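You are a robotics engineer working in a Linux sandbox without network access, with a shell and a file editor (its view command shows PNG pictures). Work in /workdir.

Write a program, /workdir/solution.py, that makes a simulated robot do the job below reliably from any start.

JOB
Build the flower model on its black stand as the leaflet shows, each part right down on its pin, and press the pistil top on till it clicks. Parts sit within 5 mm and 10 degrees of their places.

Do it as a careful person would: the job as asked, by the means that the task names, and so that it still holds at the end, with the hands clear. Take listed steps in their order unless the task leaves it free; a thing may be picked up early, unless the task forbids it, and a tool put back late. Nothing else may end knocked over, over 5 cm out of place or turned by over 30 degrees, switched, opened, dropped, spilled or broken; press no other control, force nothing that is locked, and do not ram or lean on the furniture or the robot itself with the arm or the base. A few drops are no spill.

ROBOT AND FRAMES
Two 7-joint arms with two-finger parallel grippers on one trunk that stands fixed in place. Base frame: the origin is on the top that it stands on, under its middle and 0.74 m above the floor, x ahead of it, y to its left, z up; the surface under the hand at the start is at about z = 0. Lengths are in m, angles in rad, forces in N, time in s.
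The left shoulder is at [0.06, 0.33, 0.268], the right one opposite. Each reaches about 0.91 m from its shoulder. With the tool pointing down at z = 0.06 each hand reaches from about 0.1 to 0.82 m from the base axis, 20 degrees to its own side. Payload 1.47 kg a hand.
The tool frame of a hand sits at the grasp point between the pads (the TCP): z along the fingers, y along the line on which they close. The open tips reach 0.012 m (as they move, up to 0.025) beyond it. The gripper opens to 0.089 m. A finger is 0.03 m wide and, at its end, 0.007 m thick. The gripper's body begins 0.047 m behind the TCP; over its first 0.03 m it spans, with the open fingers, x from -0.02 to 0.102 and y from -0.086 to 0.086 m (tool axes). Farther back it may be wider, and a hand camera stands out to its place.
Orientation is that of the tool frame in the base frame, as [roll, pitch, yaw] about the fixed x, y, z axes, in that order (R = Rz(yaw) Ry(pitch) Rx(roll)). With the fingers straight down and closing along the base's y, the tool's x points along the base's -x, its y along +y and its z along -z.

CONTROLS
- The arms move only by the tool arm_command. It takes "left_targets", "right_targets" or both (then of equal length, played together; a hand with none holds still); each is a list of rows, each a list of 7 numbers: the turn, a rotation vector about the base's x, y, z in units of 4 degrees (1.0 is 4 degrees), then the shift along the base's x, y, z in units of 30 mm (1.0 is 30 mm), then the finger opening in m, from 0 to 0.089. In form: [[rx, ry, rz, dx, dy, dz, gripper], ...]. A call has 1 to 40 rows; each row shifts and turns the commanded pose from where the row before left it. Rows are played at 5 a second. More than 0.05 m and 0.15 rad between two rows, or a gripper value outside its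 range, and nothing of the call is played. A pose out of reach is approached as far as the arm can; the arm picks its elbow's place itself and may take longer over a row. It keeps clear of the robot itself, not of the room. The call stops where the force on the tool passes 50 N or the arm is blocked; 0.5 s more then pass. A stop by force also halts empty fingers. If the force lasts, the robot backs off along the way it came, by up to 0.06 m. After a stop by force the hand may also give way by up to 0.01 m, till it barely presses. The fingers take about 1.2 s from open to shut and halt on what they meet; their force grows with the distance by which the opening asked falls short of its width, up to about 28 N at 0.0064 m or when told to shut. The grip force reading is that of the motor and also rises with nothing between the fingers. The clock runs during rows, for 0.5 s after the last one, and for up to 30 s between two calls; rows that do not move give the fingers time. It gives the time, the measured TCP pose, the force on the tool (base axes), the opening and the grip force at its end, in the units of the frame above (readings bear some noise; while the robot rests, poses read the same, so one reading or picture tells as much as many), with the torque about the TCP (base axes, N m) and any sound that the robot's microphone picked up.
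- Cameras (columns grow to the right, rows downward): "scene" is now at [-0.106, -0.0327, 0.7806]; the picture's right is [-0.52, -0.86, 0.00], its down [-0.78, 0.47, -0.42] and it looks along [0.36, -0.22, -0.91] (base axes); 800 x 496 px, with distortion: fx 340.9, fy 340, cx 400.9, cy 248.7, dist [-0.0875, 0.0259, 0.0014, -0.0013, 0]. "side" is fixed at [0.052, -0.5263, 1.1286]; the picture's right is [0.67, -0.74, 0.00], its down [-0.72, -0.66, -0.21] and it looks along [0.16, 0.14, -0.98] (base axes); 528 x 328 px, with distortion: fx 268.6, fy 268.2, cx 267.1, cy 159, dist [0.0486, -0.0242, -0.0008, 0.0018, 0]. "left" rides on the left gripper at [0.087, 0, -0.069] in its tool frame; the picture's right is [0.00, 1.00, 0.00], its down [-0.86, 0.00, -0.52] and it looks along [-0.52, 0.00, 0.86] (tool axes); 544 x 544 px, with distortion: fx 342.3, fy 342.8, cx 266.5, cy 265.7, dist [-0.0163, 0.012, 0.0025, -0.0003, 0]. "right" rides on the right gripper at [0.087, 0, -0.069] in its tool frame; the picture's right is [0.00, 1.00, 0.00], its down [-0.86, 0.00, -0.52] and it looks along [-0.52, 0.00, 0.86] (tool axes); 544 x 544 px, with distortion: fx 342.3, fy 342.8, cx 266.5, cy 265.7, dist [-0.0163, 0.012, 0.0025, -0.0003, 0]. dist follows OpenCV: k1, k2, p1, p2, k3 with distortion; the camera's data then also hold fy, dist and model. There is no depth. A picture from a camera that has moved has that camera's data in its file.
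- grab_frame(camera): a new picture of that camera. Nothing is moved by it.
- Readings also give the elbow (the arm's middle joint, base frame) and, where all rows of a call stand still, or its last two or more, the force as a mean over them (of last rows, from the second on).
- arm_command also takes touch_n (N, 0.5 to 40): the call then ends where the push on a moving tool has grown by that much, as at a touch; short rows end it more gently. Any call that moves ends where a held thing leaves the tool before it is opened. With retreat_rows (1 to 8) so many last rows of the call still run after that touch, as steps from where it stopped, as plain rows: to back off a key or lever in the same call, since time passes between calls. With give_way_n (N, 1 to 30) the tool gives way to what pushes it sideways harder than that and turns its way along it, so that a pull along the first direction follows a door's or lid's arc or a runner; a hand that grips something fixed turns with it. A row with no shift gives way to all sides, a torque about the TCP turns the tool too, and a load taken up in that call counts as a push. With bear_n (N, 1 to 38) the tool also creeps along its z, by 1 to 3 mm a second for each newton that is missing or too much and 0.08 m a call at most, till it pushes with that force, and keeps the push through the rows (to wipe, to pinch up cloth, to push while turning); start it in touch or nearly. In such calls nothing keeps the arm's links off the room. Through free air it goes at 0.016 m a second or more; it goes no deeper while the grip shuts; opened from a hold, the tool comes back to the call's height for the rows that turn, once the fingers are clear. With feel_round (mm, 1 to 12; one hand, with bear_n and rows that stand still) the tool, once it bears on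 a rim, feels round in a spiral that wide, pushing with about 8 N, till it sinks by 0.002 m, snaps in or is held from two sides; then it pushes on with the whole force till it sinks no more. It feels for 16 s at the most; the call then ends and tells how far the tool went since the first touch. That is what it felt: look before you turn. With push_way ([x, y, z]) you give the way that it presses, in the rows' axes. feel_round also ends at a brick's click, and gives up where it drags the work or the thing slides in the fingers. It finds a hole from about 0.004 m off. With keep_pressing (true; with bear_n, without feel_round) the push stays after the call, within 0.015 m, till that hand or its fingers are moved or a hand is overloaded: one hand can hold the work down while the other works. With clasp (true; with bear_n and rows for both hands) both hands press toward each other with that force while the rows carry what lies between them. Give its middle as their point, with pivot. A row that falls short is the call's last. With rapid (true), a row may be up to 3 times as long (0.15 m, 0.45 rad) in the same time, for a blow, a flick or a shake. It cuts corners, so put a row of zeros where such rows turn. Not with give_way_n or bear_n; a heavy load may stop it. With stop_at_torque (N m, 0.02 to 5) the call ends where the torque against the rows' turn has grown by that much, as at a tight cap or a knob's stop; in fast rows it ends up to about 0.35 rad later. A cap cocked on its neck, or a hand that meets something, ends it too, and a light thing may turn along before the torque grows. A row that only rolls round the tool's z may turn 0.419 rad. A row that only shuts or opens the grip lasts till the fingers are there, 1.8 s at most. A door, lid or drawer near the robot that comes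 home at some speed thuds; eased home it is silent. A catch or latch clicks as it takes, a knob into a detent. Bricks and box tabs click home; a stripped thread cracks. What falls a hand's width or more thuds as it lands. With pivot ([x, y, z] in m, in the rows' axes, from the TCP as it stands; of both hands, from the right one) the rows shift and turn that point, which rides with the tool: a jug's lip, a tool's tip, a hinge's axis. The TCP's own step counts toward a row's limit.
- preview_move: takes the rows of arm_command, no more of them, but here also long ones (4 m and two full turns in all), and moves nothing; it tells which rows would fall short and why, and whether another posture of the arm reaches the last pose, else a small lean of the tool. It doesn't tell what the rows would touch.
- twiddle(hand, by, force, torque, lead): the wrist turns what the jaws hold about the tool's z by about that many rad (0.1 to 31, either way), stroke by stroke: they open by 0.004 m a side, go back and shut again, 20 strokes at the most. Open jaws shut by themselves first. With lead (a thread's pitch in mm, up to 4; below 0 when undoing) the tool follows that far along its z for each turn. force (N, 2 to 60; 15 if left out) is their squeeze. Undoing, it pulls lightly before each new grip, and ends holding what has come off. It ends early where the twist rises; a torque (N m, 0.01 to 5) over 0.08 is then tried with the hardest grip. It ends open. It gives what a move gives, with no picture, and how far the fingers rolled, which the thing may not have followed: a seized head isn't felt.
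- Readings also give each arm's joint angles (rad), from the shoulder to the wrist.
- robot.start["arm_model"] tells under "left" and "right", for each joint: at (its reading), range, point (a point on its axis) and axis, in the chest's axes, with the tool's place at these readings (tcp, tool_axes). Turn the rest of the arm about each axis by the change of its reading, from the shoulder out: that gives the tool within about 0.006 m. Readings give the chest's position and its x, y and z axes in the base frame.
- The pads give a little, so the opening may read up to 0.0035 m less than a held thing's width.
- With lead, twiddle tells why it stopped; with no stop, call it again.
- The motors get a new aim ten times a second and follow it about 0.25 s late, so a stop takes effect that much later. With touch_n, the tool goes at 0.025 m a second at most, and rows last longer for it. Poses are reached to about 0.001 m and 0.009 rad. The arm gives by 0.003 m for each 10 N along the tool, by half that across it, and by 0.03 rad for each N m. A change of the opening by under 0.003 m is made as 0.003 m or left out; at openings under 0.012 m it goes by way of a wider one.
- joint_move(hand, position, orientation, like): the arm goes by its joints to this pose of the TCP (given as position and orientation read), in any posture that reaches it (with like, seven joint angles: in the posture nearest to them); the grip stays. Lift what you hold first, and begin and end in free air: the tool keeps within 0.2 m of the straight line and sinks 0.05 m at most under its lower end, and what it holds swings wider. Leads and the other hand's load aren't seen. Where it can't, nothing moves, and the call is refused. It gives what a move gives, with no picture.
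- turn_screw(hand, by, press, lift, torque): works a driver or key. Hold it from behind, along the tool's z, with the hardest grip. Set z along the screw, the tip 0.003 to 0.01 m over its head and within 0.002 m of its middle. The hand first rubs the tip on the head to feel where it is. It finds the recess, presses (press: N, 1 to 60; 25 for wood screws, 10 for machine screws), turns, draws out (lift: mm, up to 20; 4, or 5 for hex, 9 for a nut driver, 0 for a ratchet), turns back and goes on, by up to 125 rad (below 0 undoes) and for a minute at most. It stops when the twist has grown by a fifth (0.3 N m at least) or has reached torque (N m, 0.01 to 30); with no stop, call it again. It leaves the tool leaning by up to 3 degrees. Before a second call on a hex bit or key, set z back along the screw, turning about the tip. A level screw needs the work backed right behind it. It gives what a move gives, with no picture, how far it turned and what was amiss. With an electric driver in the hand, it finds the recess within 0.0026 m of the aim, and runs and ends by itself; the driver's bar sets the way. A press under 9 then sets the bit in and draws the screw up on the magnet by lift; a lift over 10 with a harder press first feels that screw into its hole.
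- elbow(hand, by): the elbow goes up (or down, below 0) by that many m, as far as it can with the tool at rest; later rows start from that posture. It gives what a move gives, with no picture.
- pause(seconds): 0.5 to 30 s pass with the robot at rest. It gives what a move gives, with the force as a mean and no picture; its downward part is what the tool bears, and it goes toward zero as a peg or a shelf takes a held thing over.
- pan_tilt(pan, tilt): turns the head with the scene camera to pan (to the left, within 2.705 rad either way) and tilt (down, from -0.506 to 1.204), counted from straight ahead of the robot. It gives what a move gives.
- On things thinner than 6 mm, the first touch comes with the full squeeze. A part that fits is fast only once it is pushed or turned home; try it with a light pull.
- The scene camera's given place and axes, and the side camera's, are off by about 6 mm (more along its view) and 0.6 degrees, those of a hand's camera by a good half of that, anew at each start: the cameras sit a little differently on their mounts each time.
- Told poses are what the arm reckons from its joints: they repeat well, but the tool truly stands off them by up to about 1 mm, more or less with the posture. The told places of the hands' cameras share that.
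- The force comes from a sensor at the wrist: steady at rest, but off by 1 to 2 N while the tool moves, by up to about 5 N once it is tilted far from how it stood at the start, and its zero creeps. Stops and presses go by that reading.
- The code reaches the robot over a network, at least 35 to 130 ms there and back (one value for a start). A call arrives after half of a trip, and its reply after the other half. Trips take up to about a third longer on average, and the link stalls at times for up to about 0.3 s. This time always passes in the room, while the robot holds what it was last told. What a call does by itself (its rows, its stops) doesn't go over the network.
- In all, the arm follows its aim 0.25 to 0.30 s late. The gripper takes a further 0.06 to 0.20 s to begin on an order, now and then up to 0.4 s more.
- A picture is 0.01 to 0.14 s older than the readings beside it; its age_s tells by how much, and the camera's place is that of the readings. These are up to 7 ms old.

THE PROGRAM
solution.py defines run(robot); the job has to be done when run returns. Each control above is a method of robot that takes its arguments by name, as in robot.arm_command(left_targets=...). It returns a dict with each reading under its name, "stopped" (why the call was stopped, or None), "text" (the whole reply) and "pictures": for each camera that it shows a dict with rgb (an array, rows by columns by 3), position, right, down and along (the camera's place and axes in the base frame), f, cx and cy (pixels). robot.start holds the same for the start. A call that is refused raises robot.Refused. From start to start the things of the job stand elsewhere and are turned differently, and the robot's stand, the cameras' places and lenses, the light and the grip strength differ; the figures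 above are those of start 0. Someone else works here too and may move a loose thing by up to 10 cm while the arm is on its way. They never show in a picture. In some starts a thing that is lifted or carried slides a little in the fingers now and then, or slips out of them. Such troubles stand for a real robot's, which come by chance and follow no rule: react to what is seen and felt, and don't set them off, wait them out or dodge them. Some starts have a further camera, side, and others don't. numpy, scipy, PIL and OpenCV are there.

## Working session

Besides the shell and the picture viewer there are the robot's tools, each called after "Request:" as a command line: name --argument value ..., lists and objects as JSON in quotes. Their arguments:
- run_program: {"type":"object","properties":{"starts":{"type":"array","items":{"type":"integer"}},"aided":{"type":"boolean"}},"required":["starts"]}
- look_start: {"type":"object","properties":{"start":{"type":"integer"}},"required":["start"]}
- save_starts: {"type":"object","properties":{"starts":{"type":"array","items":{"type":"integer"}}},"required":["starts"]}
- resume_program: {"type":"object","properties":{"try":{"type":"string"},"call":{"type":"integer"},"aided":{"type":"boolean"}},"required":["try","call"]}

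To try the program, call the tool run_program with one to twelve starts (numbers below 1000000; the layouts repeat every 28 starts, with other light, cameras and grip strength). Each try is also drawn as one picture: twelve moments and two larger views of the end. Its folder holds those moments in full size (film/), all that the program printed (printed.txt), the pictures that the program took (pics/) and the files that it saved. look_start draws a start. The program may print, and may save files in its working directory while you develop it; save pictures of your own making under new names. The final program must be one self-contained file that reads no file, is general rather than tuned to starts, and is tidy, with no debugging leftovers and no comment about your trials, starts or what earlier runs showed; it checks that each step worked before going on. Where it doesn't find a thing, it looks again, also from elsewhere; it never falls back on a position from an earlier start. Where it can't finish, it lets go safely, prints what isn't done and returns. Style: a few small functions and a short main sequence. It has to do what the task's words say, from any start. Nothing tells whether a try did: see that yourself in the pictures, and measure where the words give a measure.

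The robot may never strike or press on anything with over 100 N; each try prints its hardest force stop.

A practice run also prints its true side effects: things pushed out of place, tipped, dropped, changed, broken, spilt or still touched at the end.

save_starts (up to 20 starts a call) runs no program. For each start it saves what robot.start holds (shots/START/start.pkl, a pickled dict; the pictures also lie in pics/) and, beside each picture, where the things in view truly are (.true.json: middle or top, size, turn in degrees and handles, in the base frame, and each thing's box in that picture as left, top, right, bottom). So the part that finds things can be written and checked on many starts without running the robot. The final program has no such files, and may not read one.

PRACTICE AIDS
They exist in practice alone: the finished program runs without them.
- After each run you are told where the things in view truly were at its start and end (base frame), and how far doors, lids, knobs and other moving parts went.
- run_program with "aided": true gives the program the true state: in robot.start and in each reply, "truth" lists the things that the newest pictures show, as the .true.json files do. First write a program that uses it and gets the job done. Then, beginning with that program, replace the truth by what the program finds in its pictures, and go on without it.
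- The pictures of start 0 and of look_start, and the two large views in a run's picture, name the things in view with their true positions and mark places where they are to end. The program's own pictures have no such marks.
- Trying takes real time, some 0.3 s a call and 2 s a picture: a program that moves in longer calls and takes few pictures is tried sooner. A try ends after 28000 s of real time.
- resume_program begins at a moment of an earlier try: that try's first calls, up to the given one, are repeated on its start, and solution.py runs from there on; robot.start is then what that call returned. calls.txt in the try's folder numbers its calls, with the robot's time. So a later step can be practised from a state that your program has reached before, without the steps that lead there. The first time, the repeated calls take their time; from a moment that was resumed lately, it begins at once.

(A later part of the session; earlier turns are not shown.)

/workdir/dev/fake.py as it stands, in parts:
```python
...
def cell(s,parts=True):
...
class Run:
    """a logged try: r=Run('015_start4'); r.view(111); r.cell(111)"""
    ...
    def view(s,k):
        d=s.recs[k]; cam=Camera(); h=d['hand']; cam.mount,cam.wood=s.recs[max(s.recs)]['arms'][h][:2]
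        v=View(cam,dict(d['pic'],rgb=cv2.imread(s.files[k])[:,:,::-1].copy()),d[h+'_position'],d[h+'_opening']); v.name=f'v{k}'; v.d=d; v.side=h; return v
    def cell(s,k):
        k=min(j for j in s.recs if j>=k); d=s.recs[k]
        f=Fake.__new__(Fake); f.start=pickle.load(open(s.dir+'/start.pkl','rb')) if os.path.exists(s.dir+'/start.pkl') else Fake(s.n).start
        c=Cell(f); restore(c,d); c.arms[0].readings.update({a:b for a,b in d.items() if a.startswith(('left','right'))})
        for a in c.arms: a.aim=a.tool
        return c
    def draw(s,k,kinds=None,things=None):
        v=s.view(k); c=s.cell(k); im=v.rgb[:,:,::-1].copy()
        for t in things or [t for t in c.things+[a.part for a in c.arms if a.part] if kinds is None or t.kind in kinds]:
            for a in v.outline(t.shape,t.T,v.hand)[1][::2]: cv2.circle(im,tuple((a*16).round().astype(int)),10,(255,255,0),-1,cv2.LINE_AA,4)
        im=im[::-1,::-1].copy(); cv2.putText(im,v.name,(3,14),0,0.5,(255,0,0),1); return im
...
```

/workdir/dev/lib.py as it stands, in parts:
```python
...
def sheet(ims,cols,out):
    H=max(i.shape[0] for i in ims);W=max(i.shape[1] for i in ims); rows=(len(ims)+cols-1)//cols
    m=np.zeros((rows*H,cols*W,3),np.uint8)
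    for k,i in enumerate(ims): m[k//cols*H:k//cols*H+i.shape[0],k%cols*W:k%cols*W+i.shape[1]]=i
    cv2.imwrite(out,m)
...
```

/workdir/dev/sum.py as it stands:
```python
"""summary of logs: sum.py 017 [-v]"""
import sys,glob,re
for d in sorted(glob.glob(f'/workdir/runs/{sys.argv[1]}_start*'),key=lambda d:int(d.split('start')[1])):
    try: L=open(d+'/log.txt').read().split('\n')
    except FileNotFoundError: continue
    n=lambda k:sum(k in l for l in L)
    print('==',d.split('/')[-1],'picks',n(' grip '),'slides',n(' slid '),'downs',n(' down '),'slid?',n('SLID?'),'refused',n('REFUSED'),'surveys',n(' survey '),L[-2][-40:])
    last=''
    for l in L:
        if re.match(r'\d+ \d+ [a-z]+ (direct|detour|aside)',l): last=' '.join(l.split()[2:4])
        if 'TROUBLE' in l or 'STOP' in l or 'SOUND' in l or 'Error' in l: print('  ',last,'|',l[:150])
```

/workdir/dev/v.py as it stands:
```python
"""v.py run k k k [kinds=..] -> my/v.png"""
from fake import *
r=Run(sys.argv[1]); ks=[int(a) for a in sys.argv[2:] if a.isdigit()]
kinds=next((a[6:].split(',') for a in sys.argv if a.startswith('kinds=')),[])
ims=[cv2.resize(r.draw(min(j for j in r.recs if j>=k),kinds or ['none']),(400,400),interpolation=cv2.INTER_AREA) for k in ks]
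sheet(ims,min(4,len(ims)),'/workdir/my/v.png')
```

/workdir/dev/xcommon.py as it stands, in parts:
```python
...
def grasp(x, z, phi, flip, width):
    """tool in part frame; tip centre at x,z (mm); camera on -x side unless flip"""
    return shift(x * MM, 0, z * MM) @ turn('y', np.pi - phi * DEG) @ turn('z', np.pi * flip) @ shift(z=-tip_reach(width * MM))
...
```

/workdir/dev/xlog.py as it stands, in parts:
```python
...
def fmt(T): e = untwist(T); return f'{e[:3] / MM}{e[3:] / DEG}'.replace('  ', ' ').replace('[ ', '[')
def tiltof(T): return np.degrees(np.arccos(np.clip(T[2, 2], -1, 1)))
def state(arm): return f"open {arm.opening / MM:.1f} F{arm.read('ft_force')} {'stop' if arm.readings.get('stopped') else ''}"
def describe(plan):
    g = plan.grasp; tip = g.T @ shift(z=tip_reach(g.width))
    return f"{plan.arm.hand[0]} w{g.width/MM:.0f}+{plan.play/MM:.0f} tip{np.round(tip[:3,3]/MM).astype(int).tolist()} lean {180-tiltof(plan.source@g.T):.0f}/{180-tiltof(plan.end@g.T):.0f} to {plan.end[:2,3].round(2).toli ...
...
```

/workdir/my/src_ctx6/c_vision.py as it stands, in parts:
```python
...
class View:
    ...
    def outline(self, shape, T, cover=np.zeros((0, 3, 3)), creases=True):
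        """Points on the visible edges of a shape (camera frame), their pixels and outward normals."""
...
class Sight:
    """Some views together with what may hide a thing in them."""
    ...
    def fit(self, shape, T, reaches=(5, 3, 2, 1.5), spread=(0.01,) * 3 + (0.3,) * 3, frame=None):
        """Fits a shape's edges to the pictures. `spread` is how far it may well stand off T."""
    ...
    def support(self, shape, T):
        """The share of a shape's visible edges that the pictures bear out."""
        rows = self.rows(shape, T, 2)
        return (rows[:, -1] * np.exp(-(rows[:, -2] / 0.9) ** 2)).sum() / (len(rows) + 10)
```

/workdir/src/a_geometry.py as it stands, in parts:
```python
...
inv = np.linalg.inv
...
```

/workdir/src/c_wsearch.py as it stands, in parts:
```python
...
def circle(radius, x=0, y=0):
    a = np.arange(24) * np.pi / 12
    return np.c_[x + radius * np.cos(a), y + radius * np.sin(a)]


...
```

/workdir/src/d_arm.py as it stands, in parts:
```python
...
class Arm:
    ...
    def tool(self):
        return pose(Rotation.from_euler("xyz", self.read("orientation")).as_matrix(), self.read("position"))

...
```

```bash
cd /workdir; python dev/sum.py 020; grep -v "REFUSED" runs/020_start7/log.txt | cut -c1-170 | sed -n '30,200p'
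```

```text
== 020_start7 picks 8 slides 14 downs 0 slid? 4 refused 4 surveys 1 357 671 END real 794 cpu 121
   pistil direct | 146 293   SOUND ['stopped', 'text', 'clock', 'chest position', 'chest axes', 'head pan, tilt', 'heard', 'stopped in row 28 (right hand)', 'pictures'] 
== 020_start10 picks 9 slides 18 downs 1 slid? 3 refused 1 surveys 1 409 769 END real 852 cpu 106
   pistil direct | 185 350 TROUBLE the pistil doesn't go onto its pin
   pistil direct | 235 444   SOUND ['stopped', 'text', 'clock', 'chest position', 'chest axes', 'head pan, tilt', 'heard', 'stopped in row 32 (right hand)', 'pictures'] 
== 020_start11 picks 10 slides 21 downs 1 slid? 6 refused 3 surveys 2 473 957 END real 1051 cpu 185
   core direct | 95 216 TROUBLE the fingers missed a core
   core direct | 110 250 TROUBLE a core is no longer where it was
   pistil direct | 231 494   SOUND ['stopped', 'text', 'clock', 'chest position', 'chest axes', 'head pan, tilt', 'heard', 'stopped in row 28 (right hand)', 'pictures'] 
   petal direct | 416 854 TROUBLE the petal doesn't go onto its pin
102 199   stand 0.53 414 [-0.2 -0.2 0.3][0.1 -0.1 0. ]
102 199   on pin 0.53 [0. 0.1 1.5][0.7 -0.8 0.1] v102
106 205   stand 0.61 469 [0.2 0.5 0.2][0.1 -0.1 -0. ]
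106 205   on pin 0.47 [-0. -0.1 1.8][0.3 -1.2 0.5] v105
106 205 pistil direct [0.19, -0.46, 0.01] r w8+11 tip[3, 0, 29] lean 49/48 to [0.33, -0.25]
111 221   inspect pistil 2 0.67 moved [-0.1  1.5 -0.1] tilt 97
111 221   plan r w8+11 tip[3, 0, 29] lean 49/48 to [0.33, -0.25]
116 236   before 0.76 0.69 [0. 0. -0.][-0.1 -0. -0. ] v116
119 241   grip 7.6 open 7.3 F[-1.   0.1 -0.1] 
122 245   held 0.48 [-1. -0. -1.1][0.1 1.6 0. ] open 7.3 v122
127 253   held 0.54 [0.3 0.2 -0. ][0.2 -0.5 -0.1] open 7.3 v127
127 253   stand 0.55 89 [0.5 -0.4 -0.9][-0.  0.1 -0. ]
127 253   to pistil [0. 0.] lean 46
129 257   held 0.53 [-0.3 0.1 -0.1][0.1 0.4 -0.1] open 7.3 v129
129 257   stand 0.47 263 [0.3 -0.6 0.3][-0. 0. -0.]
133 266   slid -0.9 off [ 0.5 -0.5] open 7.3 F[-1.  -1.9  3. ] 
134 266   stand 0.48 313 [-0.1 -0.1 0.7][-0.1 0.1 0. ]
134 266   on pin 0.39 [0.1 0.1 -0.9][-0. -0.7 0.3] v134
138 272   stand 0.52 360 [0.4 0.1 0.4][-0.1 0.2 -0. ]
138 272   on pin 0.6 [0.3 0.3 -0.5][0.1 1.9 0.4] v137
142 278   stand 0.58 509 [-1.1 -0.3 -0.3][0. 0.1 0.2]
144 286   press 12 0.4 open 0.0 F[-0.4 -0.1  0.3] stop clock: 285.7 | left_position: [0.1206, 0.6998, 0.3796] | left_orientation: [-3.136, -0.002, -0.789] | left_ft_force
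146 293   SOUND ['stopped', 'text', 'clock', 'chest position', 'chest axes', 'head pan, tilt', 'heard', 'stopped in row 28 (right hand)', 'pictures'] ['heard: snap']
146 293   press 22 -1.1 open 0.0 F[-1.1 -0.3  0.7] stop clock: 293.4 | left_position: [0.1206, 0.6998, 0.3795] | left_orientation: [-3.136, -0.002, -0.789] | left_ft_forc
148 302   press 34 -1.1 open 0.0 F[-0.4  0.3  0.5] stop clock: 302.4 | left_position: [0.1206, 0.6998, 0.3796] | left_orientation: [-3.136, -0.002, -0.789] | left_ft_forc
149 303 stamen direct [0.32, -0.44, 0.04] r w15+11 tip[0, 0, 45] lean 1/0 to [0.36, -0.24]
155 311   inspect stamen 2 0.64 moved [-0.9  1.7 -0.5] tilt 0
155 311   plan r w15+11 tip[0, 0, 45] lean 0/0 to [0.36, -0.24]
159 319   before 0.66 0.84 [0.1 -0.1 0.1][-0.1 -0.1 0.3] v159
162 324   grip 14.8 open 13.5 F[-0.6 -0.1  0.2] 
165 328   held 0.64 [-0.  0.4 0.1][0.4 0.1 -0.1] open 13.5 v165
168 333   held 0.64 [-0. -0.1 -0. ][-0.1 0. -0. ] open 13.5 v168
168 333   stand 0.6 477 [0.1 1.3 0.1][0.2 -0.1 0. ]
168 333   to stamen [-10.  29.] lean 0
170 337   held 0.62 [0. -0.1 -0.1][-0.3 -0.1 -0.1] open 13.5 v170
170 337   stand 0.56 410 [0. 0.8 0.3][0.1 -0.  0. ]
174 345   slid 0.2 off [ 0.2 -0.1] open 13.5 F[-0.4  0.   0.5] stop
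175 345   stand 0.55 393 [0.3 0. 0.3][0.1 -0. -0.1]
175 345   on pin 0.6 [0.2 0.1 -0.2][0.2 0.3 -0.1] v175
179 351   stand 0.58 433 [-0.3 0.1 0.2][0.1 -0.1 -0.1]
179 351   on pin 0.63 [-0.4 0.1 1. ][-0.2 -0.3 -0.2] v178
179 351 stamen direct [0.32, -0.48, 0.04] r w15+11 tip[0, 0, 45] lean 1/0 to [0.33, -0.22]
185 359   inspect stamen 2 0.71 moved [ 0.9 -0.1  0.8] tilt 0
185 359   plan r w15+11 tip[0, 0, 45] lean 0/0 to [0.33, -0.22]
189 368   before 0.75 0.83 [0.1 -0.6 -0.4][-0.1 -0.2 0.3] v189
192 373   grip 14.8 open 14.0 F[-0.2  0.2 -0.3] 
195 377   held 0.58 [-0.2 -0.3 0.3][-0.4 0.6 0. ] open 14.0 v195
198 382   held 0.59 [-0.1 0.1 0. ][0.2 0.2 -0.2] open 14.0 v198
198 382   stand 0.58 467 [0.1 -0.7 -1. ][-0.1 0.  0.1]
198 382   to stamen [-31.  -0.] lean 1
200 386   held 0.64 [-0.1 -0. -0. ][-0.1 0. -0.3] open 14.0 v200
200 386   stand 0.51 397 [0.2 -1. -0.3][-0. -0.  0.1]
204 395   slid 0.7 off [ 0.3 -0.2] open 14.0 F[-0.5  0.1  0.3] stop
205 395   stand 0.49 390 [0.4 0.2 -0. ][-0. -0. -0.1]
205 395   on pin 0.6 [0.5 -0.1 0.1][0.1 -0.1 -0.3] v205
209 400   stand 0.53 429 [-0.3 0.3 -0.9][-0.1 0.  0.1]
209 400   on pin 0.64 [-0.3 0.  2.7][0.1 -0.8 0.5] v208
209 400 stamen direct [0.32, -0.52, 0.04] r w15+11 tip[0, 0, 45] lean 0/0 to [0.32, -0.28]
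215 408   inspect stamen 2 0.53 moved [-0.8  0.3  0. ] tilt 0
215 408   plan r w15+11 tip[0, 0, 45] lean 0/0 to [0.32, -0.28]
219 415   before 0.68 0.72 [-0.2 0.2 -0.4][0. -0.1 -0.7] v219
222 421   grip 14.8 open 13.5 F[-0.4  0.3 -0.1] 
225 425   held 0.68 [0.3 0.6 -0. ][0.7 -0.3 0. ] open 13.5 v225
228 431   held 0.62 [0.3 -0.1 -0.1][-0.3 -0.4 0.1] open 13.5 v228
228 431   stand 0.56 453 [0.3 0.4 -0.4][0.  0. -0.1]
228 431   to stamen [ 25. -18.] lean 1
230 436   held 0.67 [-0.4 0.1 0.2][0.2 0.7 -0.2] open 13.5 v230
230 436   stand 0.54 398 [0.1 0.5 0.1][0.  0. -0.1]
234 444   slid 0.4 off [-0.3  0. ] open 13.5 F[-0.5  0.1  0.3] stop
235 444   stand 0.51 386 [-0.1 -0.2 -0.1][0. 0. 0.]
235 444   on pin 0.67 [0.1 -0.3 0.2][-0.2 -0.1 -0.6] v235
239 449   stand 0.53 425 [0.2 -0. -0.3][-0. -0.1 0. ]
239 449   on pin 0.62 [-0.2 -0.1 1. ][0.1 -0. -0.3] v238
239 449 petal direct [0.3, -0.05, 0.04] l w79+11 tip[57, 0, 30] lean 4/0 to [0.29, -0.22]
245 469   inspect petal 2 0.57 moved [0.6 0.9 1. ] tilt 3
245 469   plan l w79+11 tip[57, 0, 30] lean 3/0 to [0.29, -0.22]
248 477   before 0.66 0.99 [0.1 0.1 0.1][0. -0.1 -0. ] v248
251 483   grip 78.6 open 77.2 F[-0.3  0.5  1. ] 
254 488   held 0.58 [-0.6 0.9 0.8][0.  0.9 -1.1] open 77.2 v254
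257 493   held 0.45 [-0.4 0.  0.7][0.3 0.7 0.1] open 77.2 v257
257 493   stand 0.45 242 [-0. -0.6 1.6][0.1 -0. -0.1]
257 493   to petal [-40. -29.] lean 1
259 497   held 0.47 [-0.2 0.  0.8][-0.1 0.6 -0.1] open 77.2 v259
259 497   stand 0.45 169 [0.1 -0.6 0.5][0.2 -0. -0.1]
263 505   slid 1.0 off [-1.1  0.6] open 77.2 F[-1.2  2.7  2.1] stop
264 505   stand 0.42 130 [-0.3 -0.  0.1][0.1 -0.  0.2]
264 505   on pin 0.46 [-0.9 0.1 4.2][-0.3 2.7 -0. ] v264
266 507   held 0.47 [-0.7 -0.1 1. ][-0.1 1.1 -0. ] open 77.2 v266
266 507   stand 0.47 170 [0.3 0.4 0.4][0.2 -0.1 -0. ]
270 515   slid 2.1 off [-0.6  0.6] open 77.2 F[-0.8  0.5  0.4] stop
271 515   stand 0.41 121 [-0.2 -0.2 0.2][0.1 -0.1 -0. ]
271 515   on pin 0.45 [-0.8 0.  4.4][-0.1 1.9 0.1] v271
273 517   held 0.46 [-0.1 -0.1 0. ][-0.2 0.1 0. ] open 77.2 v273
273 517   stand 0.44 161 [-0.1 -0.1 0.4][0.2 -0. -0. ]
277 526   slid 0.3 off [ 0.4 -0.7] open 77.2 F[-0.6  2.1  4.4] 
278 526   stand 0.37 122 [0.3 0. 0.1][0. -0.1 0. ]
278 526   on pin 0.46 [-0.5 0.2 3. ][-0.3 2.3 0.2] v278
280 528   held 0.44 [-1.2 0.1 1.2][0.  1.5 -0.2] open 77.2 v280
280 528   SLID? 0.46 [-2.2 -0.1 2.9][-0.2 2.6 -0.1] 139
280 528   stand 0.47 157 [-0.2 0.  0.6][0.2 -0. -0.1]
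282 536   slid 18.1 off [ 0.3 -0.6] open 77.2 F[ 0.2 -0.2  1. ] stop
284 537   held 0.41 [-0.2 -0.1 0.6][0. 0.5 0.1] open 77.2 v284
284 537   SLID? 0.44 [-1.1 -0.2 1.8][-0.2 1.2 0.2] 143
284 537   stand 0.49 145 [0.1 -0.2 0.3][0.2 -0.  0. ]
286 545   slid 19.1 off [ 0.3 -1.2] open 77.2 F[ 0.  -0.1  1.7] stop
288 546   held 0.41 [-0.  0. -0.1][0. -0. 0.] open 77.2 v288
288 546   SLID? 0.45 [-1.1 -0.1 1.5][-0.2 1.  0. ] 141
288 546   stand 0.47 148 [-0.  0.3 0.3][0.2 -0.1 0. ]
290 555   slid 15.1 off [-0.6 -0.4] open 77.2 F[-1.  -0.8  0.4] stop
292 556   held 0.4 [-0.1 -0.  0.3][-0.1 0.3 0. ] open 77.2 v292
292 556   SLID? 0.44 [-1.1 -0.1 1.8][-0.2 1.2 0. ] 142
292 556   stand 0.49 150 [0.2 -0.3 0.2][0.2 -0.1 0. ]
296 570   slid 0.3 off [ 0.4 -0.1] open 77.2 F[1.6 0.4 2.7] 
297 570   stand 0.4 94 [-0.1 0. -0.1][0.1 -0. -0. ]
297 570   on pin 0.31 [0.3 -0.3 1.3][-0.5 1.2 0. ] v297
301 576   stand 0.45 157 [0. 0.2 0.5][0.1 -0. -0. ]
301 576   on pin 0.51 [0. 0.2 4.7][-0.6 4.1 -0.2] v300
304 579   stand 0.45 358 [-0.1 0.1 0.9][0.  0.1 -0.1]
304 579   on pin 0.54 [0.2 0.7 2.1][-1.7 3.2 -0.1] v304
304 579 petal direct [0.42, -0.06, 0.04] l w78+11 tip[49, -5, 30] lean 2/0 to [0.29, -0.28]
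309 586   inspect petal 2 0.57 moved [-0.1 -0.2  0.3] tilt 2
309 586   plan l w78+11 tip[49, -5, 30] lean 2/0 to [0.29, -0.28]
312 594   before 0.66 0.9 [0.  0.6 -0.2][0.4 -0.1 -0.1] v312
315 600   grip 77.9 open 75.6 F[0.6 2.  1. ] 
318 605   held 0.47 [0. -0.1 -1.1][-0.1 -0.4 -1.1] open 75.6 v318
324 614   held 0.48 [0.7 0.8 -1.1][-0.1 -1.2 -0.8] open 75.6 v324
324 614   stand 0.5 257 [-0.7 -0.9 2. ][-0.1 0.1 0.3]
324 614   to petal [ 15. -47.] lean 0
326 619   held 0.49 [-0.7 -0.6 0.9][0.2 1.1 0.7] open 75.6 v326
326 619   stand 0.43 151 [-0.4 -0.5 1.1][0. 0. 0.2]
330 627   slid -0.8 off [ 0.1 -0.5] open 75.6 F[-0.8 -0.3  2.7] 
331 627   stand 0.45 112 [0. 0.1 0.9][0. 0. 0.1]
331 627   on pin 0.5 [-0.5 -0.2 0.7][-0.1 1.  0.1] v331
335 633   stand 0.44 154 [-0.3 -0.2 1.6][0.  0. -0.1]
335 633   on pin 0.61 [-0.5 0.2 -0.5][-0.7 2.2 -0.2] v334
342 648   stand 0.54 373 [0.6 0.6 -0.3][-0.1 -0.1 -0.1]
345 651   stand 0.55 421 [1.8 0.6 0.3][-0.1 -0.1 -0.2]
348 656   stand 0.59 391 [0.2 1. -0.5][0.1 0. -0.2]
353 662   stand 0.51 259 [1.8 1.7 -0.7][-0.1 0. -0.3]
353 662 COMPLETE
357 671 END real 794 cpu 121
```

```bash
cd /workdir && for s in 10 11; do echo == $s; sed -n '/petal direct/,$p' runs/020_start$s/log.txt | grep -v "REFUSED\| stand " | cut -c1-130; done
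```

```text
== 10
329 618 petal direct [0.29, 0.22, 0.04] r w79+11 tip[57, 0, 30] lean 3/0 to [0.3, 0.01]
335 633   inspect petal 2 0.65 moved [ 0.1 -0.  -0.4] tilt 2
335 633   plan r w79+11 tip[57, 0, 30] lean 2/0 to [0.3, 0.01]
338 639   before 0.72 1.01 [-0. -0.4 0.4][-0.3 0.3 0. ] v338
341 645   grip 78.6 open 77.3 F[-0.3  0.3  0.6] 
344 649   held 0.59 [0. -0.5 -1.2][-0.7 -0.7 -0.3] open 77.3 v344
346 652   held 0.6 [-0.  0. -0.2][0.1 -0.1 -0. ] open 77.3 v346
346 652   to petal [49.  0.] lean 1
348 656   held 0.59 [-0.1 0.  0.3][0.  0.2 -0. ] open 77.3 v348
352 665   slid 0.2 off [ 0.8 -0.5] open 77.3 F[ 2.2 -1.1  5.3] 
353 665   on pin 0.61 [-0.4 -0.3 2.5][-0.2 1.8 0.1] v353
357 672   on pin 0.73 [-0.3 -0.3 2.6][-0.4 3.6 -0. ] v356
357 672 petal direct [0.41, 0.21, 0.04] l w78+11 tip[47, -6, 30] lean 3/0 to [0.26, 0.06]
365 688   inspect petal 2 0.75 moved [ 0.4 -0.5  0.8] tilt 2
365 688   plan l w78+11 tip[47, -6, 30] lean 2/0 to [0.26, 0.06]
368 694   before 0.68 0.93 [0. -0.1 -0.3][-0. -0. -0.] v368
371 700   grip 77.9 open 75.9 F[-0.2  0.2  0.1] 
374 704   held 0.52 [0.6 0.3 -1.3][0.6 -1.1 -0.8] open 75.9 v374
376 708   held 0.49 [-0.3 -0.5 1.1][0.2 1. 0.6] open 75.9 v376
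376 708   to petal [15. 47.] lean 1
378 712   held 0.46 [-0.3 0.4 1.4][0.4 1.2 -0.1] open 75.9 v378
382 720   slid 3.1 off [0.9 0.5] open 75.9 F[0.1 0.7 0.1] stop
383 720   on pin 0.46 [0. -0.7 4.1][-0.1 0.3 -0.2] v383
385 722   held 0.45 [-0. -0.1 0.2][0.1 0.2 0.1] open 75.9 v385
385 722   SLID? 0.45 [-0.7 -1. -0. ][-1. -0.4 0.1] 124
389 735   slid 2.4 off [0.9 0.8] open 75.9 F[-0.1  0.7 -0.1] stop
390 735   on pin 0.52 [-0. -0.5 2. ][-1.5 -0.8 -1.2] v390
394 740   on pin 0.6 [0.1 -0.1 1. ][-2.8 1.4 -1.3] v393
407 763 COMPLETE
409 769 END real 852 cpu 106
== 11
326 666 petal direct [0.31, -0.04, 0.04] l w78+11 tip[47, -6, 30] lean 3/0 to [0.29, -0.23]
333 688   inspect petal 2 0.6 moved [ 0.4 -0.  -0.1] tilt 2
333 688   plan l w78+11 tip[47, -6, 30] lean 2/0 to [0.29, -0.23]
336 696   before 0.7 0.88 [-0.2 0.1 -0. ][0.2 0.1 0.1] v336
339 702   grip 77.9 open 75.7 F[-0.2  0.4  2.7] 
342 706   held 0.53 [-0.1 0.9 -0.9][0.4 -0.2 -1.9] open 75.7 v342
345 714   held 0.47 [-0.4 -0. -0.4][-0.3 -0.1 -0.1] open 75.7 v345
345 714   to petal [49.  0.] lean 0
347 719   held 0.45 [-0. -0.2 0.2][-0.  0.2 0.1] open 75.7 v347
347 719   SLID? 0.5 [-0.2 -0.3 0.3][-0.4 -0. -0.1] 131
351 733   slid 0.9 off [-0.5 -0.2] open 75.7 F[-1.   1.   3.2] 
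352 733   on pin 0.5 [-0.1 0.2 1.3][-0.6 0.1 -0.7] v352
356 739   on pin 0.62 [0.6 0.1 0.7][-1.4 1.6 -0.5] v355
356 739 petal direct [0.2, -0.05, 0.04] r w78+11 tip[47, -6, 30] lean 3/0 to [0.32, -0.27]
365 756   inspect petal 2 0.58 moved [ 0.9 -0.4  0.6] tilt 2
365 756   plan r w78+11 tip[47, -6, 30] lean 2/0 to [0.32, -0.27]
369 768   before 0.64 0.87 [-0.1 -0.1 -0.1][-0.  0.  0.1] v369
372 774   grip 77.9 open 75.7 F[ 0.5 -0.1  0.4] 
375 778   held 0.46 [0.3 0.5 -1.4][0.4 -0.8 -1.4] open 75.7 v375
378 783   held 0.44 [-0.  0.3 -0.8][-0.3 -0.5 -0.4] open 75.7 v378
378 783   SLID? 0.51 [-0.9 -0.8 0.7][-1.3 0.1 -0.3] 126
378 783   to petal [15. 47.] lean 1
380 791   held 0.46 [0.1 0.3 -0.1][0.4 -0.1 -0.2] open 75.7 v380
382 796   slid 14.9 off [ 0.3 -0.3] open 75.7 F[-0.3 -1.3  0. ] stop
384 798   held 0.46 [-0. -0. 0.][-0.  0.  0.1] open 75.7 v384
386 802   slid 14.4 off [ 0.7 -0.4] open 75.7 F[-0.4 -1.3 -0.2] stop
388 803   held 0.46 [0. -0.1 -0. ][-0. -0. 0.] open 75.7 v388
390 808   slid 12.2 off [-0.2  0.1] open 75.7 F[-0.5 -0.2 -0.1] stop
392 809   held 0.46 [-0.1 0.  0.1][-0.2 0.2 -0.1] open 75.7 v392
394 813   slid 15.5 off [ 0.7 -0. ] open 75.7 F[-0.3 -0.1  0.8] stop
396 814   held 0.45 [-0. -0.  0.1][0. 0.1 0.1] open 75.7 v396
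398 818   slid 15.4 off [ 0.5 -0.3] open 75.7 F[-0.2  0.1 -0.3] stop
400 819   held 0.45 [-0.2 -0.1 0.3][-0.2 0.4 -0. ] open 75.7 v400
402 824   slid 12.2 off [ 1.1 -0.4] open 75.7 F[ 1.2 -0.3  0. ] stop
404 825   held 0.45 [0.  0.1 -0.1][-0.1 -0.1 -0.1] open 75.7 v404
406 829   slid 15.1 off [0.  0.2] open 75.7 F[ 0.   0.  -0.4] stop
408 830   held 0.44 [-0.3 -0.1 0.5][-0.3 0.6 -0.2] open 75.7 v408
408 830   SLID? 0.49 [-1.6 -1.7 2.3][-1.6 1.4 0.2] 134
410 840   slid 14.9 off [ 0.1 -0. ] open 75.7 F[0.3 0.1 0. ] stop
412 841   held 0.42 [-0.4 -0.1 0.6][-0.4 0.7 -0.2] open 75.7 v412
412 841   SLID? 0.48 [-1.8 -2.  2.6][-2.2 1.6 0.2] 135
414 851   slid 14.8 off [0.7 0.3] open 75.3 F[ 0.4 -0.9  0. ] stop
416 854 TROUBLE the petal doesn't go onto its pin
418 856   held 0.42 [-0.  0. -0.4][-0.5 -0.3 -0.3] open 75.3 v418
418 856   SLID? 0.5 [-1.3 -2.  2.1][-2.2 0.9 0.1] 127
422 867   held 0.46 [-0.1 -0.2 0.6][0.2 0.5 0.2] open 75.3 v422
424 875   down [0.4 -0.5 -1.5][-0. -0.2 0.1] open 75.3 F[ 0.   0.3 -0.2] 
427 880 petal direct [0.3, 0.04, 0.04] r w79+11 tip[66, 0, 30] lean 2/0 to [0.38, -0.2]
432 886   inspect petal 2 0.62 moved [ 0.  -0.3  0.5] tilt 2
432 886   plan r w79+11 tip[57, 0, 36] lean 2/0 to [0.38, -0.2]
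436 894   before 0.7 1.01 [0.1 0.1 0.1][0.1 0.1 -0. ] v436
439 901   grip 78.6 open 77.2 F[ 0.  -0.1  0.5] 
442 905   held 0.56 [-1.2 -0.3 1. ][-0.2 1.3 -0.1] open 77.2 v442
445 913   held 0.48 [-0.4 -0.1 0.9][-0.3 0.8 -0.1] open 77.2 v445
445 913   to petal [-40. -29.] lean 1
447 918   held 0.48 [-0.3 -0.1 0.6][-0.1 0.5 0.3] open 77.2 v447
451 926   slid 0.3 off [1.5 0.6] open 77.2 F[1.5 2.8 4.2] 
452 926   on pin 0.51 [-0.7 -0.1 3. ][-0.3 2.8 -0.5] v452
454 928   held 0.52 [-0.8 0.  1. ][0.1 1.1 -0.1] open 77.2 v454
458 937   slid 0.7 off [1.3 0.5] open 77.2 F[2.4 1.4 3.1] 
459 937   on pin 0.5 [-0.3 -0.5 2.4][-0.5 1.6 -0.1] v459
463 943   on pin 0.54 [-0.1 -0.1 1.4][-1.1 2.7 -0.5] v462
471 952 COMPLETE
473 957 END real 1051 cpu 185
```

```bash
cd /workdir/dev && python v.py 020_start11 380 384 347 352 447 452 459 462 kinds=petal,stand
```

```text
(no output)
```

View /workdir/my/v.png

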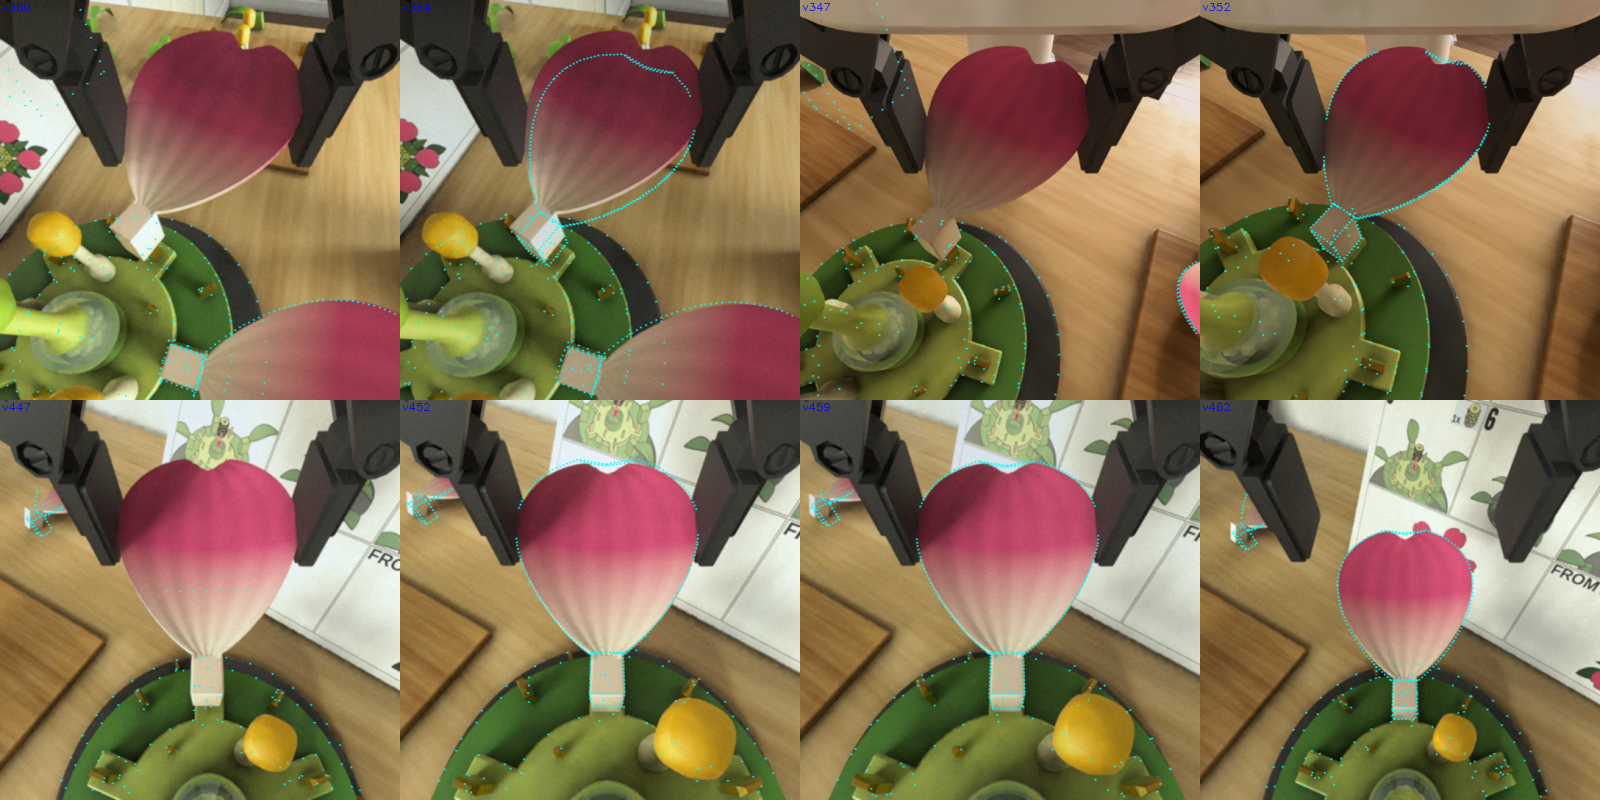

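```bash
cd /workdir/dev && cat > t25.py <<'EOF'
from fake import *
ims=[]
for name,k in (('020_start11',447),('020_start11',380)):
    r=Run(name); v=r.view(k); c=r.cell(k); arm=[a for a in c.arms if a.part][0]; p=arm.part
    T=v.tool@inv(arm.grasp.T); s=Sight([v]); T=s.fit(p.shape,T,(6,4,2,1.5),(0.004,)*3+(.1,)*3)
    im=cv2.resize(v.rgb[:,:,::-1].copy(),None,fx=3,fy=3,interpolation=cv2.INTER_CUBIC)
    for a in v.outline(p.shape,T,v.hand)[1]: cv2.circle(im,tuple(((a*3+1)*16).round().astype(int)),14,(255,255,0),-1,cv2.LINE_AA,4)
    im=im[::-1,::-1]; ims.append(im[100:1350,380:1280].copy()); print(s.support(p.shape,T),fmt(inv(v.tool@inv(arm.grasp.T))@T))
sheet(ims,2,'/workdir/my/v.png')
EOF
python t25.py; cat fit_blade.py | head -50
```

```text
0.5382877070156006 [0.4 0.1 -0.6][0. -0.2 0.2]
0.5086563090653501 [-1. -1.1 1.6][-0.6 0.8 0.4]
import sys,glob; sys.path.insert(0,'/workdir/dev')
from mv import *
np.set_printoptions(suppress=True,linewidth=150)
def make(views,T0,blk,tab,thick,place=None,occ=own,n=15,reaches=(9,8,6,5,4,3,3,2,2,2,1.5,1.5),posesig=(2,2,.3,1,1,2),show=None,blksig=1.5,tabsig=(1,4,4,3)):
    tab=np.array(tab,float); K=len(tab)
    z0=np.r_[np.zeros(6),blk,thick,tab.ravel()]
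    sig=np.r_[posesig,[blksig]*3,0.5,np.tile(tabsig,K)]; sig[-4]=3
    def build(z): return mm([box((-z[6]/2,-z[7]/2,0),(z[6]/2,z[7]/2,z[8])),blade(z[10:].reshape(-1,4),z[9],n)])
    def pl(z,v): return (T0(v) if callable(T0) else T0)@six(np.r_[z[:3]*MM,np.radians(z[3:6])])
    def reg(z): return np.diff(z[10:].reshape(-1,4),3,axis=0).ravel()*1.0
    z=shapefit(build,z0,sig,views,pl,reaches,occ=occ,reg=reg)
    print('pose',z[:6].round(2),'block',z[6:9].round(2),'thick',z[9].round(2)); print(z[10:].reshape(-1,4).round(1).tolist())
    m=Mesh(build(z)); print('bbox',m.V.min(0).round(4),m.V.max(0).round(4),np.ptp(m.V,axis=0).round(4))
    sheet([draw(v,[contour(m,pl(z,v),v,occ(v))],450,pad=8) for v in (show or views)[:8]],4,'my/a.png')
    return z
if __name__=='__main__':
    views=[load(f,err=ERR12) for f in sorted(glob.glob('runs/004_start12/sepal_*.pkl'))]
    make(views,turn('z',np.radians(1),(0.3890,-0.1645,0.0098)),(14,13,22),[(5,20,6,0),(13,25,9,1),(21,28,11.5,2),(30,30,12.3,3),(39,30,11.5,2.5),(48,28,9,2),(57,24,5,1),(65,19,.5,0)],2)
```

View /workdir/my/v.png

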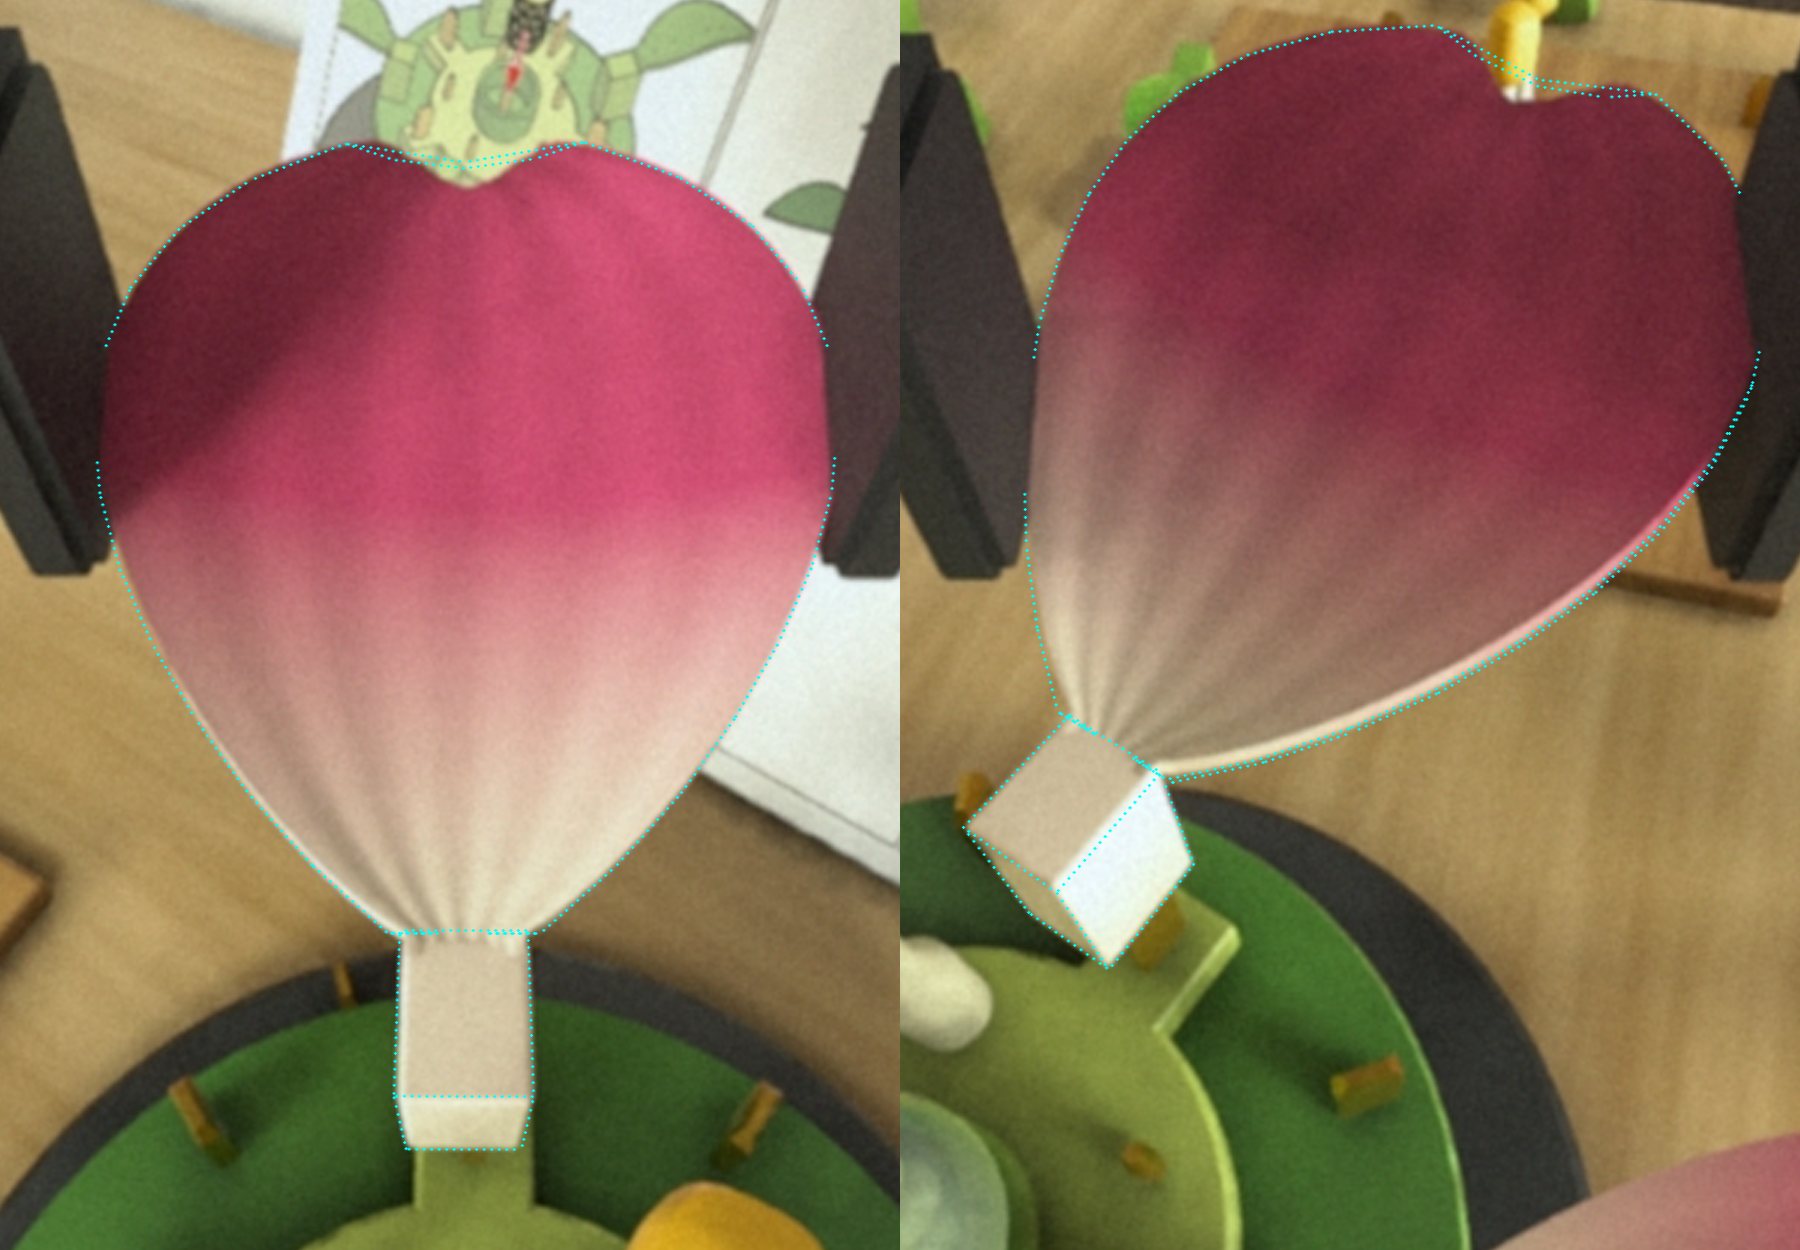

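```bash
cd /workdir && sed -n '/core direct/,/pistil direct/p' runs/020_start11/log.txt | grep -v "REFUSED\| stand " | cut -c1-150 | head -24; echo; sed -n '/pistil direct/,/stamen direct/p' runs/020_start10/log.txt | grep -v "REFUSED\| stand " | cut -c1-130; cd dev; python - <<'EOF'
from fake import *
r=Run('020_start11'); ks=[k for k in sorted(r.recs) if 78<k<112]; print(ks)
ims=[cv2.resize(r.draw(k,['core']),(400,400),interpolation=cv2.INTER_AREA) for k in ks[-7:-1]]
r=Run('020_start10'); ks=[k for k in sorted(r.recs) if 135<k<150]; print(ks)
ims+=[cv2.resize(r.draw(k,['pistil']),(400,400),interpolation=cv2.INTER_AREA) for k in ks[:2]]
sheet(ims,4,'/workdir/my/v.png')
EOF
```

```text
78 165 core direct [0.16, -0.21, 0.01] r w19+11 tip[0, 0, 14] lean 0/0 to [0.34, -0.23]
83 183   inspect core 2 0.53 moved [ 1.1 -0.1  2.6] tilt 0
83 183   plan r w19+11 tip[0, 0, 14] lean 0/0 to [0.34, -0.23]
89 205   before 0.53 0.85 [0.1 -0.2 -0.1][-1.3 -0.6 0.2] v89
92 211   grip 19.0 open 0.0 F[0.  0.  0.2] 
95 216 TROUBLE the fingers missed a core
95 216 core direct [0.16, -0.21, 0.01] r w19+11 tip[0, 0, 14] lean 1/0 to [0.34, -0.23]
104 236   inspect core 2 0.0 moved [-1.2 -1.1 -0.3] tilt 1
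110 250   inspect core 3 0.0 moved [-0.9 -0.9 -0.2] tilt 2
110 250 TROUBLE a core is no longer where it was
146 299 survey [336.9 -225.2  0.8][-0.2  0.1 179.2] pet61 pet61 pet59 pet55 pet53 sta71 sta67 sta64 sta63 sta61 sep69 sep64 lea64 sep63 lea62 sep61 se
146 299 core direct [0.11, -0.14, 0.01] r w19+11 tip[0, 0, 14] lean 0/0 to [0.34, -0.23]
152 341   DEVIATION [-2.09, 1.28, -1.88, -0.27, -0.76, 0.65, 1.69] [1.43, -1.22, 0.4, 1.22, -0.03, 2.33, -2.01]
156 352   DEVIATION [0.63, 0.5, -0.21, -0.05, -0.29, 0.58, 0.2] [2.09, -1.1, 0.88, 2.32, -1.05, 1.67, -2.59]
160 357   inspect core 2 0.54 moved [ 1.  -0.9  0. ] tilt 0
160 357   plan r w19+11 tip[0, 0, 14] lean 0/0 to [0.34, -0.23]
170 383   before 0.47 0.8 [0.1 0.2 0.4][0.1 -0.3 -0.5] v170
173 388   grip 19.0 open 20.3 F[0. 0. 0.] 
176 392   held 0.55 [-0.3 -0.1 -0.2][0.1 0.4 -0. ] open 20.3 v176
184 401   held 0.53 [-0.2 -0.2 -0.1][-0.4 0.2 -0.1] open 20.3 v184
184 401   to core [ 0. -0.] lean 0
186 405   held 0.56 [-0.1 0.3 -0. ][0.6 0.2 -0. ] open 20.3 v186
190 416   slid 1.3 off [ 0.2 -0.1] open 20.3 F[-0.3  0.2  0.1] stop
191 416   on pin 0.51 [-0.1 0.  2.2][0.3 -1.5 -0.4] v191

104 208 pistil direct [0.16, -0.27, 0.02] r w19+11 tip[3, 0, 57] lean 40/48 to [0.25, 0.01]
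113 229   inspect pistil 2 0.68 moved [-0.4  0.1 -1. ] tilt 87
113 229   plan r w19+11 tip[-1, 0, 56] lean 27/60 to [0.25, 0.01]
117 239   before 0.66 0.69 [-0.2 -0.1 -0. ][0.1 0.2 -0. ] v117
120 245   grip 19.0 open 17.5 F[ 0.1 -0.4 -0.1] 
123 249   held 0.42 [1.7 0.3 0.2][0.5 -1.5 0.3] open 17.5 v123
123 249   SLID? 0.51 [6.5 -0.2 2. ][0.6 -5.9 -8.7] 137
125 256   held 0.46 [-0.1 -0.8 0. ][-0.9 0.4 0.5] open 17.5 v125
125 256   to pistil [0. 0.] lean 54
127 260   held 0.57 [-0.1 0.3 -0. ][0.1 -0.2 0.1] open 17.5 v127
131 269   slid 1.0 off [0.6 0.2] open 17.5 F[ 0.6 -0.8  1.3] stop
132 269   on pin 0.57 [-0.4 0.2 3.8][0.2 -0.5 0. ] v132
134 271   held 0.59 [-0.4 -0.1 -0. ][-0.1 0.4 -0.1] open 17.5 v134
138 280   slid 1.0 off [ 0.3 -0.1] open 17.5 F[ 0.8 -0.8  1. ] stop
139 280   on pin 0.59 [-0.3 0.2 3.1][0.1 -0.2 -0.4] v139
141 282   held 0.57 [-0.  0.1 -0. ][0.1 0. -0.2] open 17.5 v141
145 291   slid 1.5 off [0.5 0. ] open 17.5 F[ 0.5 -0.5  2.1] stop
146 291   on pin 0.6 [-0.8 -0.1 4.5][-0.4 1.4 -0.2] v146
148 293   held 0.56 [1.5 0.2 0.2][0.2 -1.1 -0.4] open 17.5 v148
152 300   slid 13.1 off [0.6 0.2] open 17.5 F[ 0.7 -0.6  1.5] stop
154 302   held 0.57 [0.3 0.4 0. ][0.3 -0.2 0. ] open 17.5 v154
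158 310   slid 12.9 off [0.5 0.5] open 17.5 F[ 0.8 -0.7  1.5] stop
160 311   held 0.53 [-0.1 -0.1 -0. ][-0.  0.1 0.1] open 17.5 v160
164 319   slid 13.0 off [ 0.3 -0.4] open 17.5 F[ 0.9 -0.4  1.2] stop
166 320   held 0.57 [0.4 0.2 0.1][0.2 -0.4 0.1] open 17.5 v166
170 329   slid 1.9 off [0.3 0.4] open 17.5 F[ 0.6 -0.5  2.2] stop
171 329   on pin 0.51 [-1. -0.2 8.8][-0.7 1.9 0.2] v171
173 331   held 0.52 [-0.7 -0.3 -0.1][-0.2 0.6 -0. ] open 17.5 v173
177 338   slid 13.4 off [-0.2  0.1] open 17.5 F[ 0.6 -0.5  1.2] stop
179 340   held 0.53 [0.1 0.2 0. ][0.2 -0.1 -0.1] open 17.5 v179
183 347   slid 13.1 off [0.7 0.3] open 17.5 F[ 0.9 -0.6  1.3] stop
185 350 TROUBLE the pistil doesn't go onto its pin
187 352   held 0.49 [-0.2 -0.2 -0. ][-0.2 0.3 -0.4] open 17.5 v187
193 361   held 0.42 [-0.1 -0.9 -0.1][-0.6 -0.3 0. ] open 17.5 v193
193 361   SLID? 0.53 [-3.5 -0.4 1.7][-0.4 2.3 -1.2] 143
195 371   down [0.1 0.1 3. ][0.1 -0.  0.2] open 17.5 F[-0.5  2.4  0.1] stop
198 376 pistil direct [0.44, 0.07, 0.04] r w19+11 tip[0, 0, 54] lean 0/0 to [0.25, 0.01]
205 386   inspect pistil 2 0.48 moved [ 0.   0.2 -2.8] tilt 0
205 386   plan r w19+11 tip[0, 0, 54] lean 0/0 to [0.25, 0.01]
209 394   before 0.45 0.67 [0. 0. 0.2][-0.  0.1 0.5] v209
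212 399   grip 19.0 open 17.8 F[-0.7  0.5 -0.1] 
215 403   held 0.57 [-0.1 0.2 -0.2][0.1 -0.1 -0. ] open 17.8 v215
217 406   held 0.58 [-0.3 -0.2 -0. ][-0.1 0.2 -0.1] open 17.8 v217
217 406   to pistil [ 0. -0.] lean 0
219 410   held 0.56 [0.3 0.1 0. ][0.1 -0.3 -0.1] open 17.8 v219
223 419   slid -0.2 off [ 0.7 -0.1] open 17.8 F[-0.4  0.3  0.5] stop
224 419   on pin 0.58 [-0.4 -0.1 -0.9][-0.2 0.4 -0.2] v224
228 426   on pin 0.54 [-0.1 -0.1 -2.3][-0.1 1. -0.1] v227
233 436   press 12 -0.0 open 0.0 F[-0.7  0.4  0.8] stop clock: 435.9 | left_position: [0.1209, 0.6987, 0.3798] | left_orientation:
235 444   SOUND ['stopped', 'text', 'clock', 'chest position', 'chest axes', 'head pan, tilt', 'heard', 'stopped in row 32 (right 
235 444   press 22 -1.1 open 0.0 F[-1.2  0.4  0.6] stop clock: 443.7 | left_position: [0.1209, 0.6987, 0.3798] | left_orientation:
237 453   press 34 -1.1 open 0.0 F[-1.6  0.1  1.3] stop clock: 453.2 | left_position: [0.1209, 0.6987, 0.3798] | left_orientation:
238 454 stamen direct [0.27, -0.17, 0.04] r w15+11 tip[0, 0, 45] lean 0/0 to [0.24, 0.04]
[81, 83, 89, 100, 104, 110]
[139, 141, 146, 148]
```

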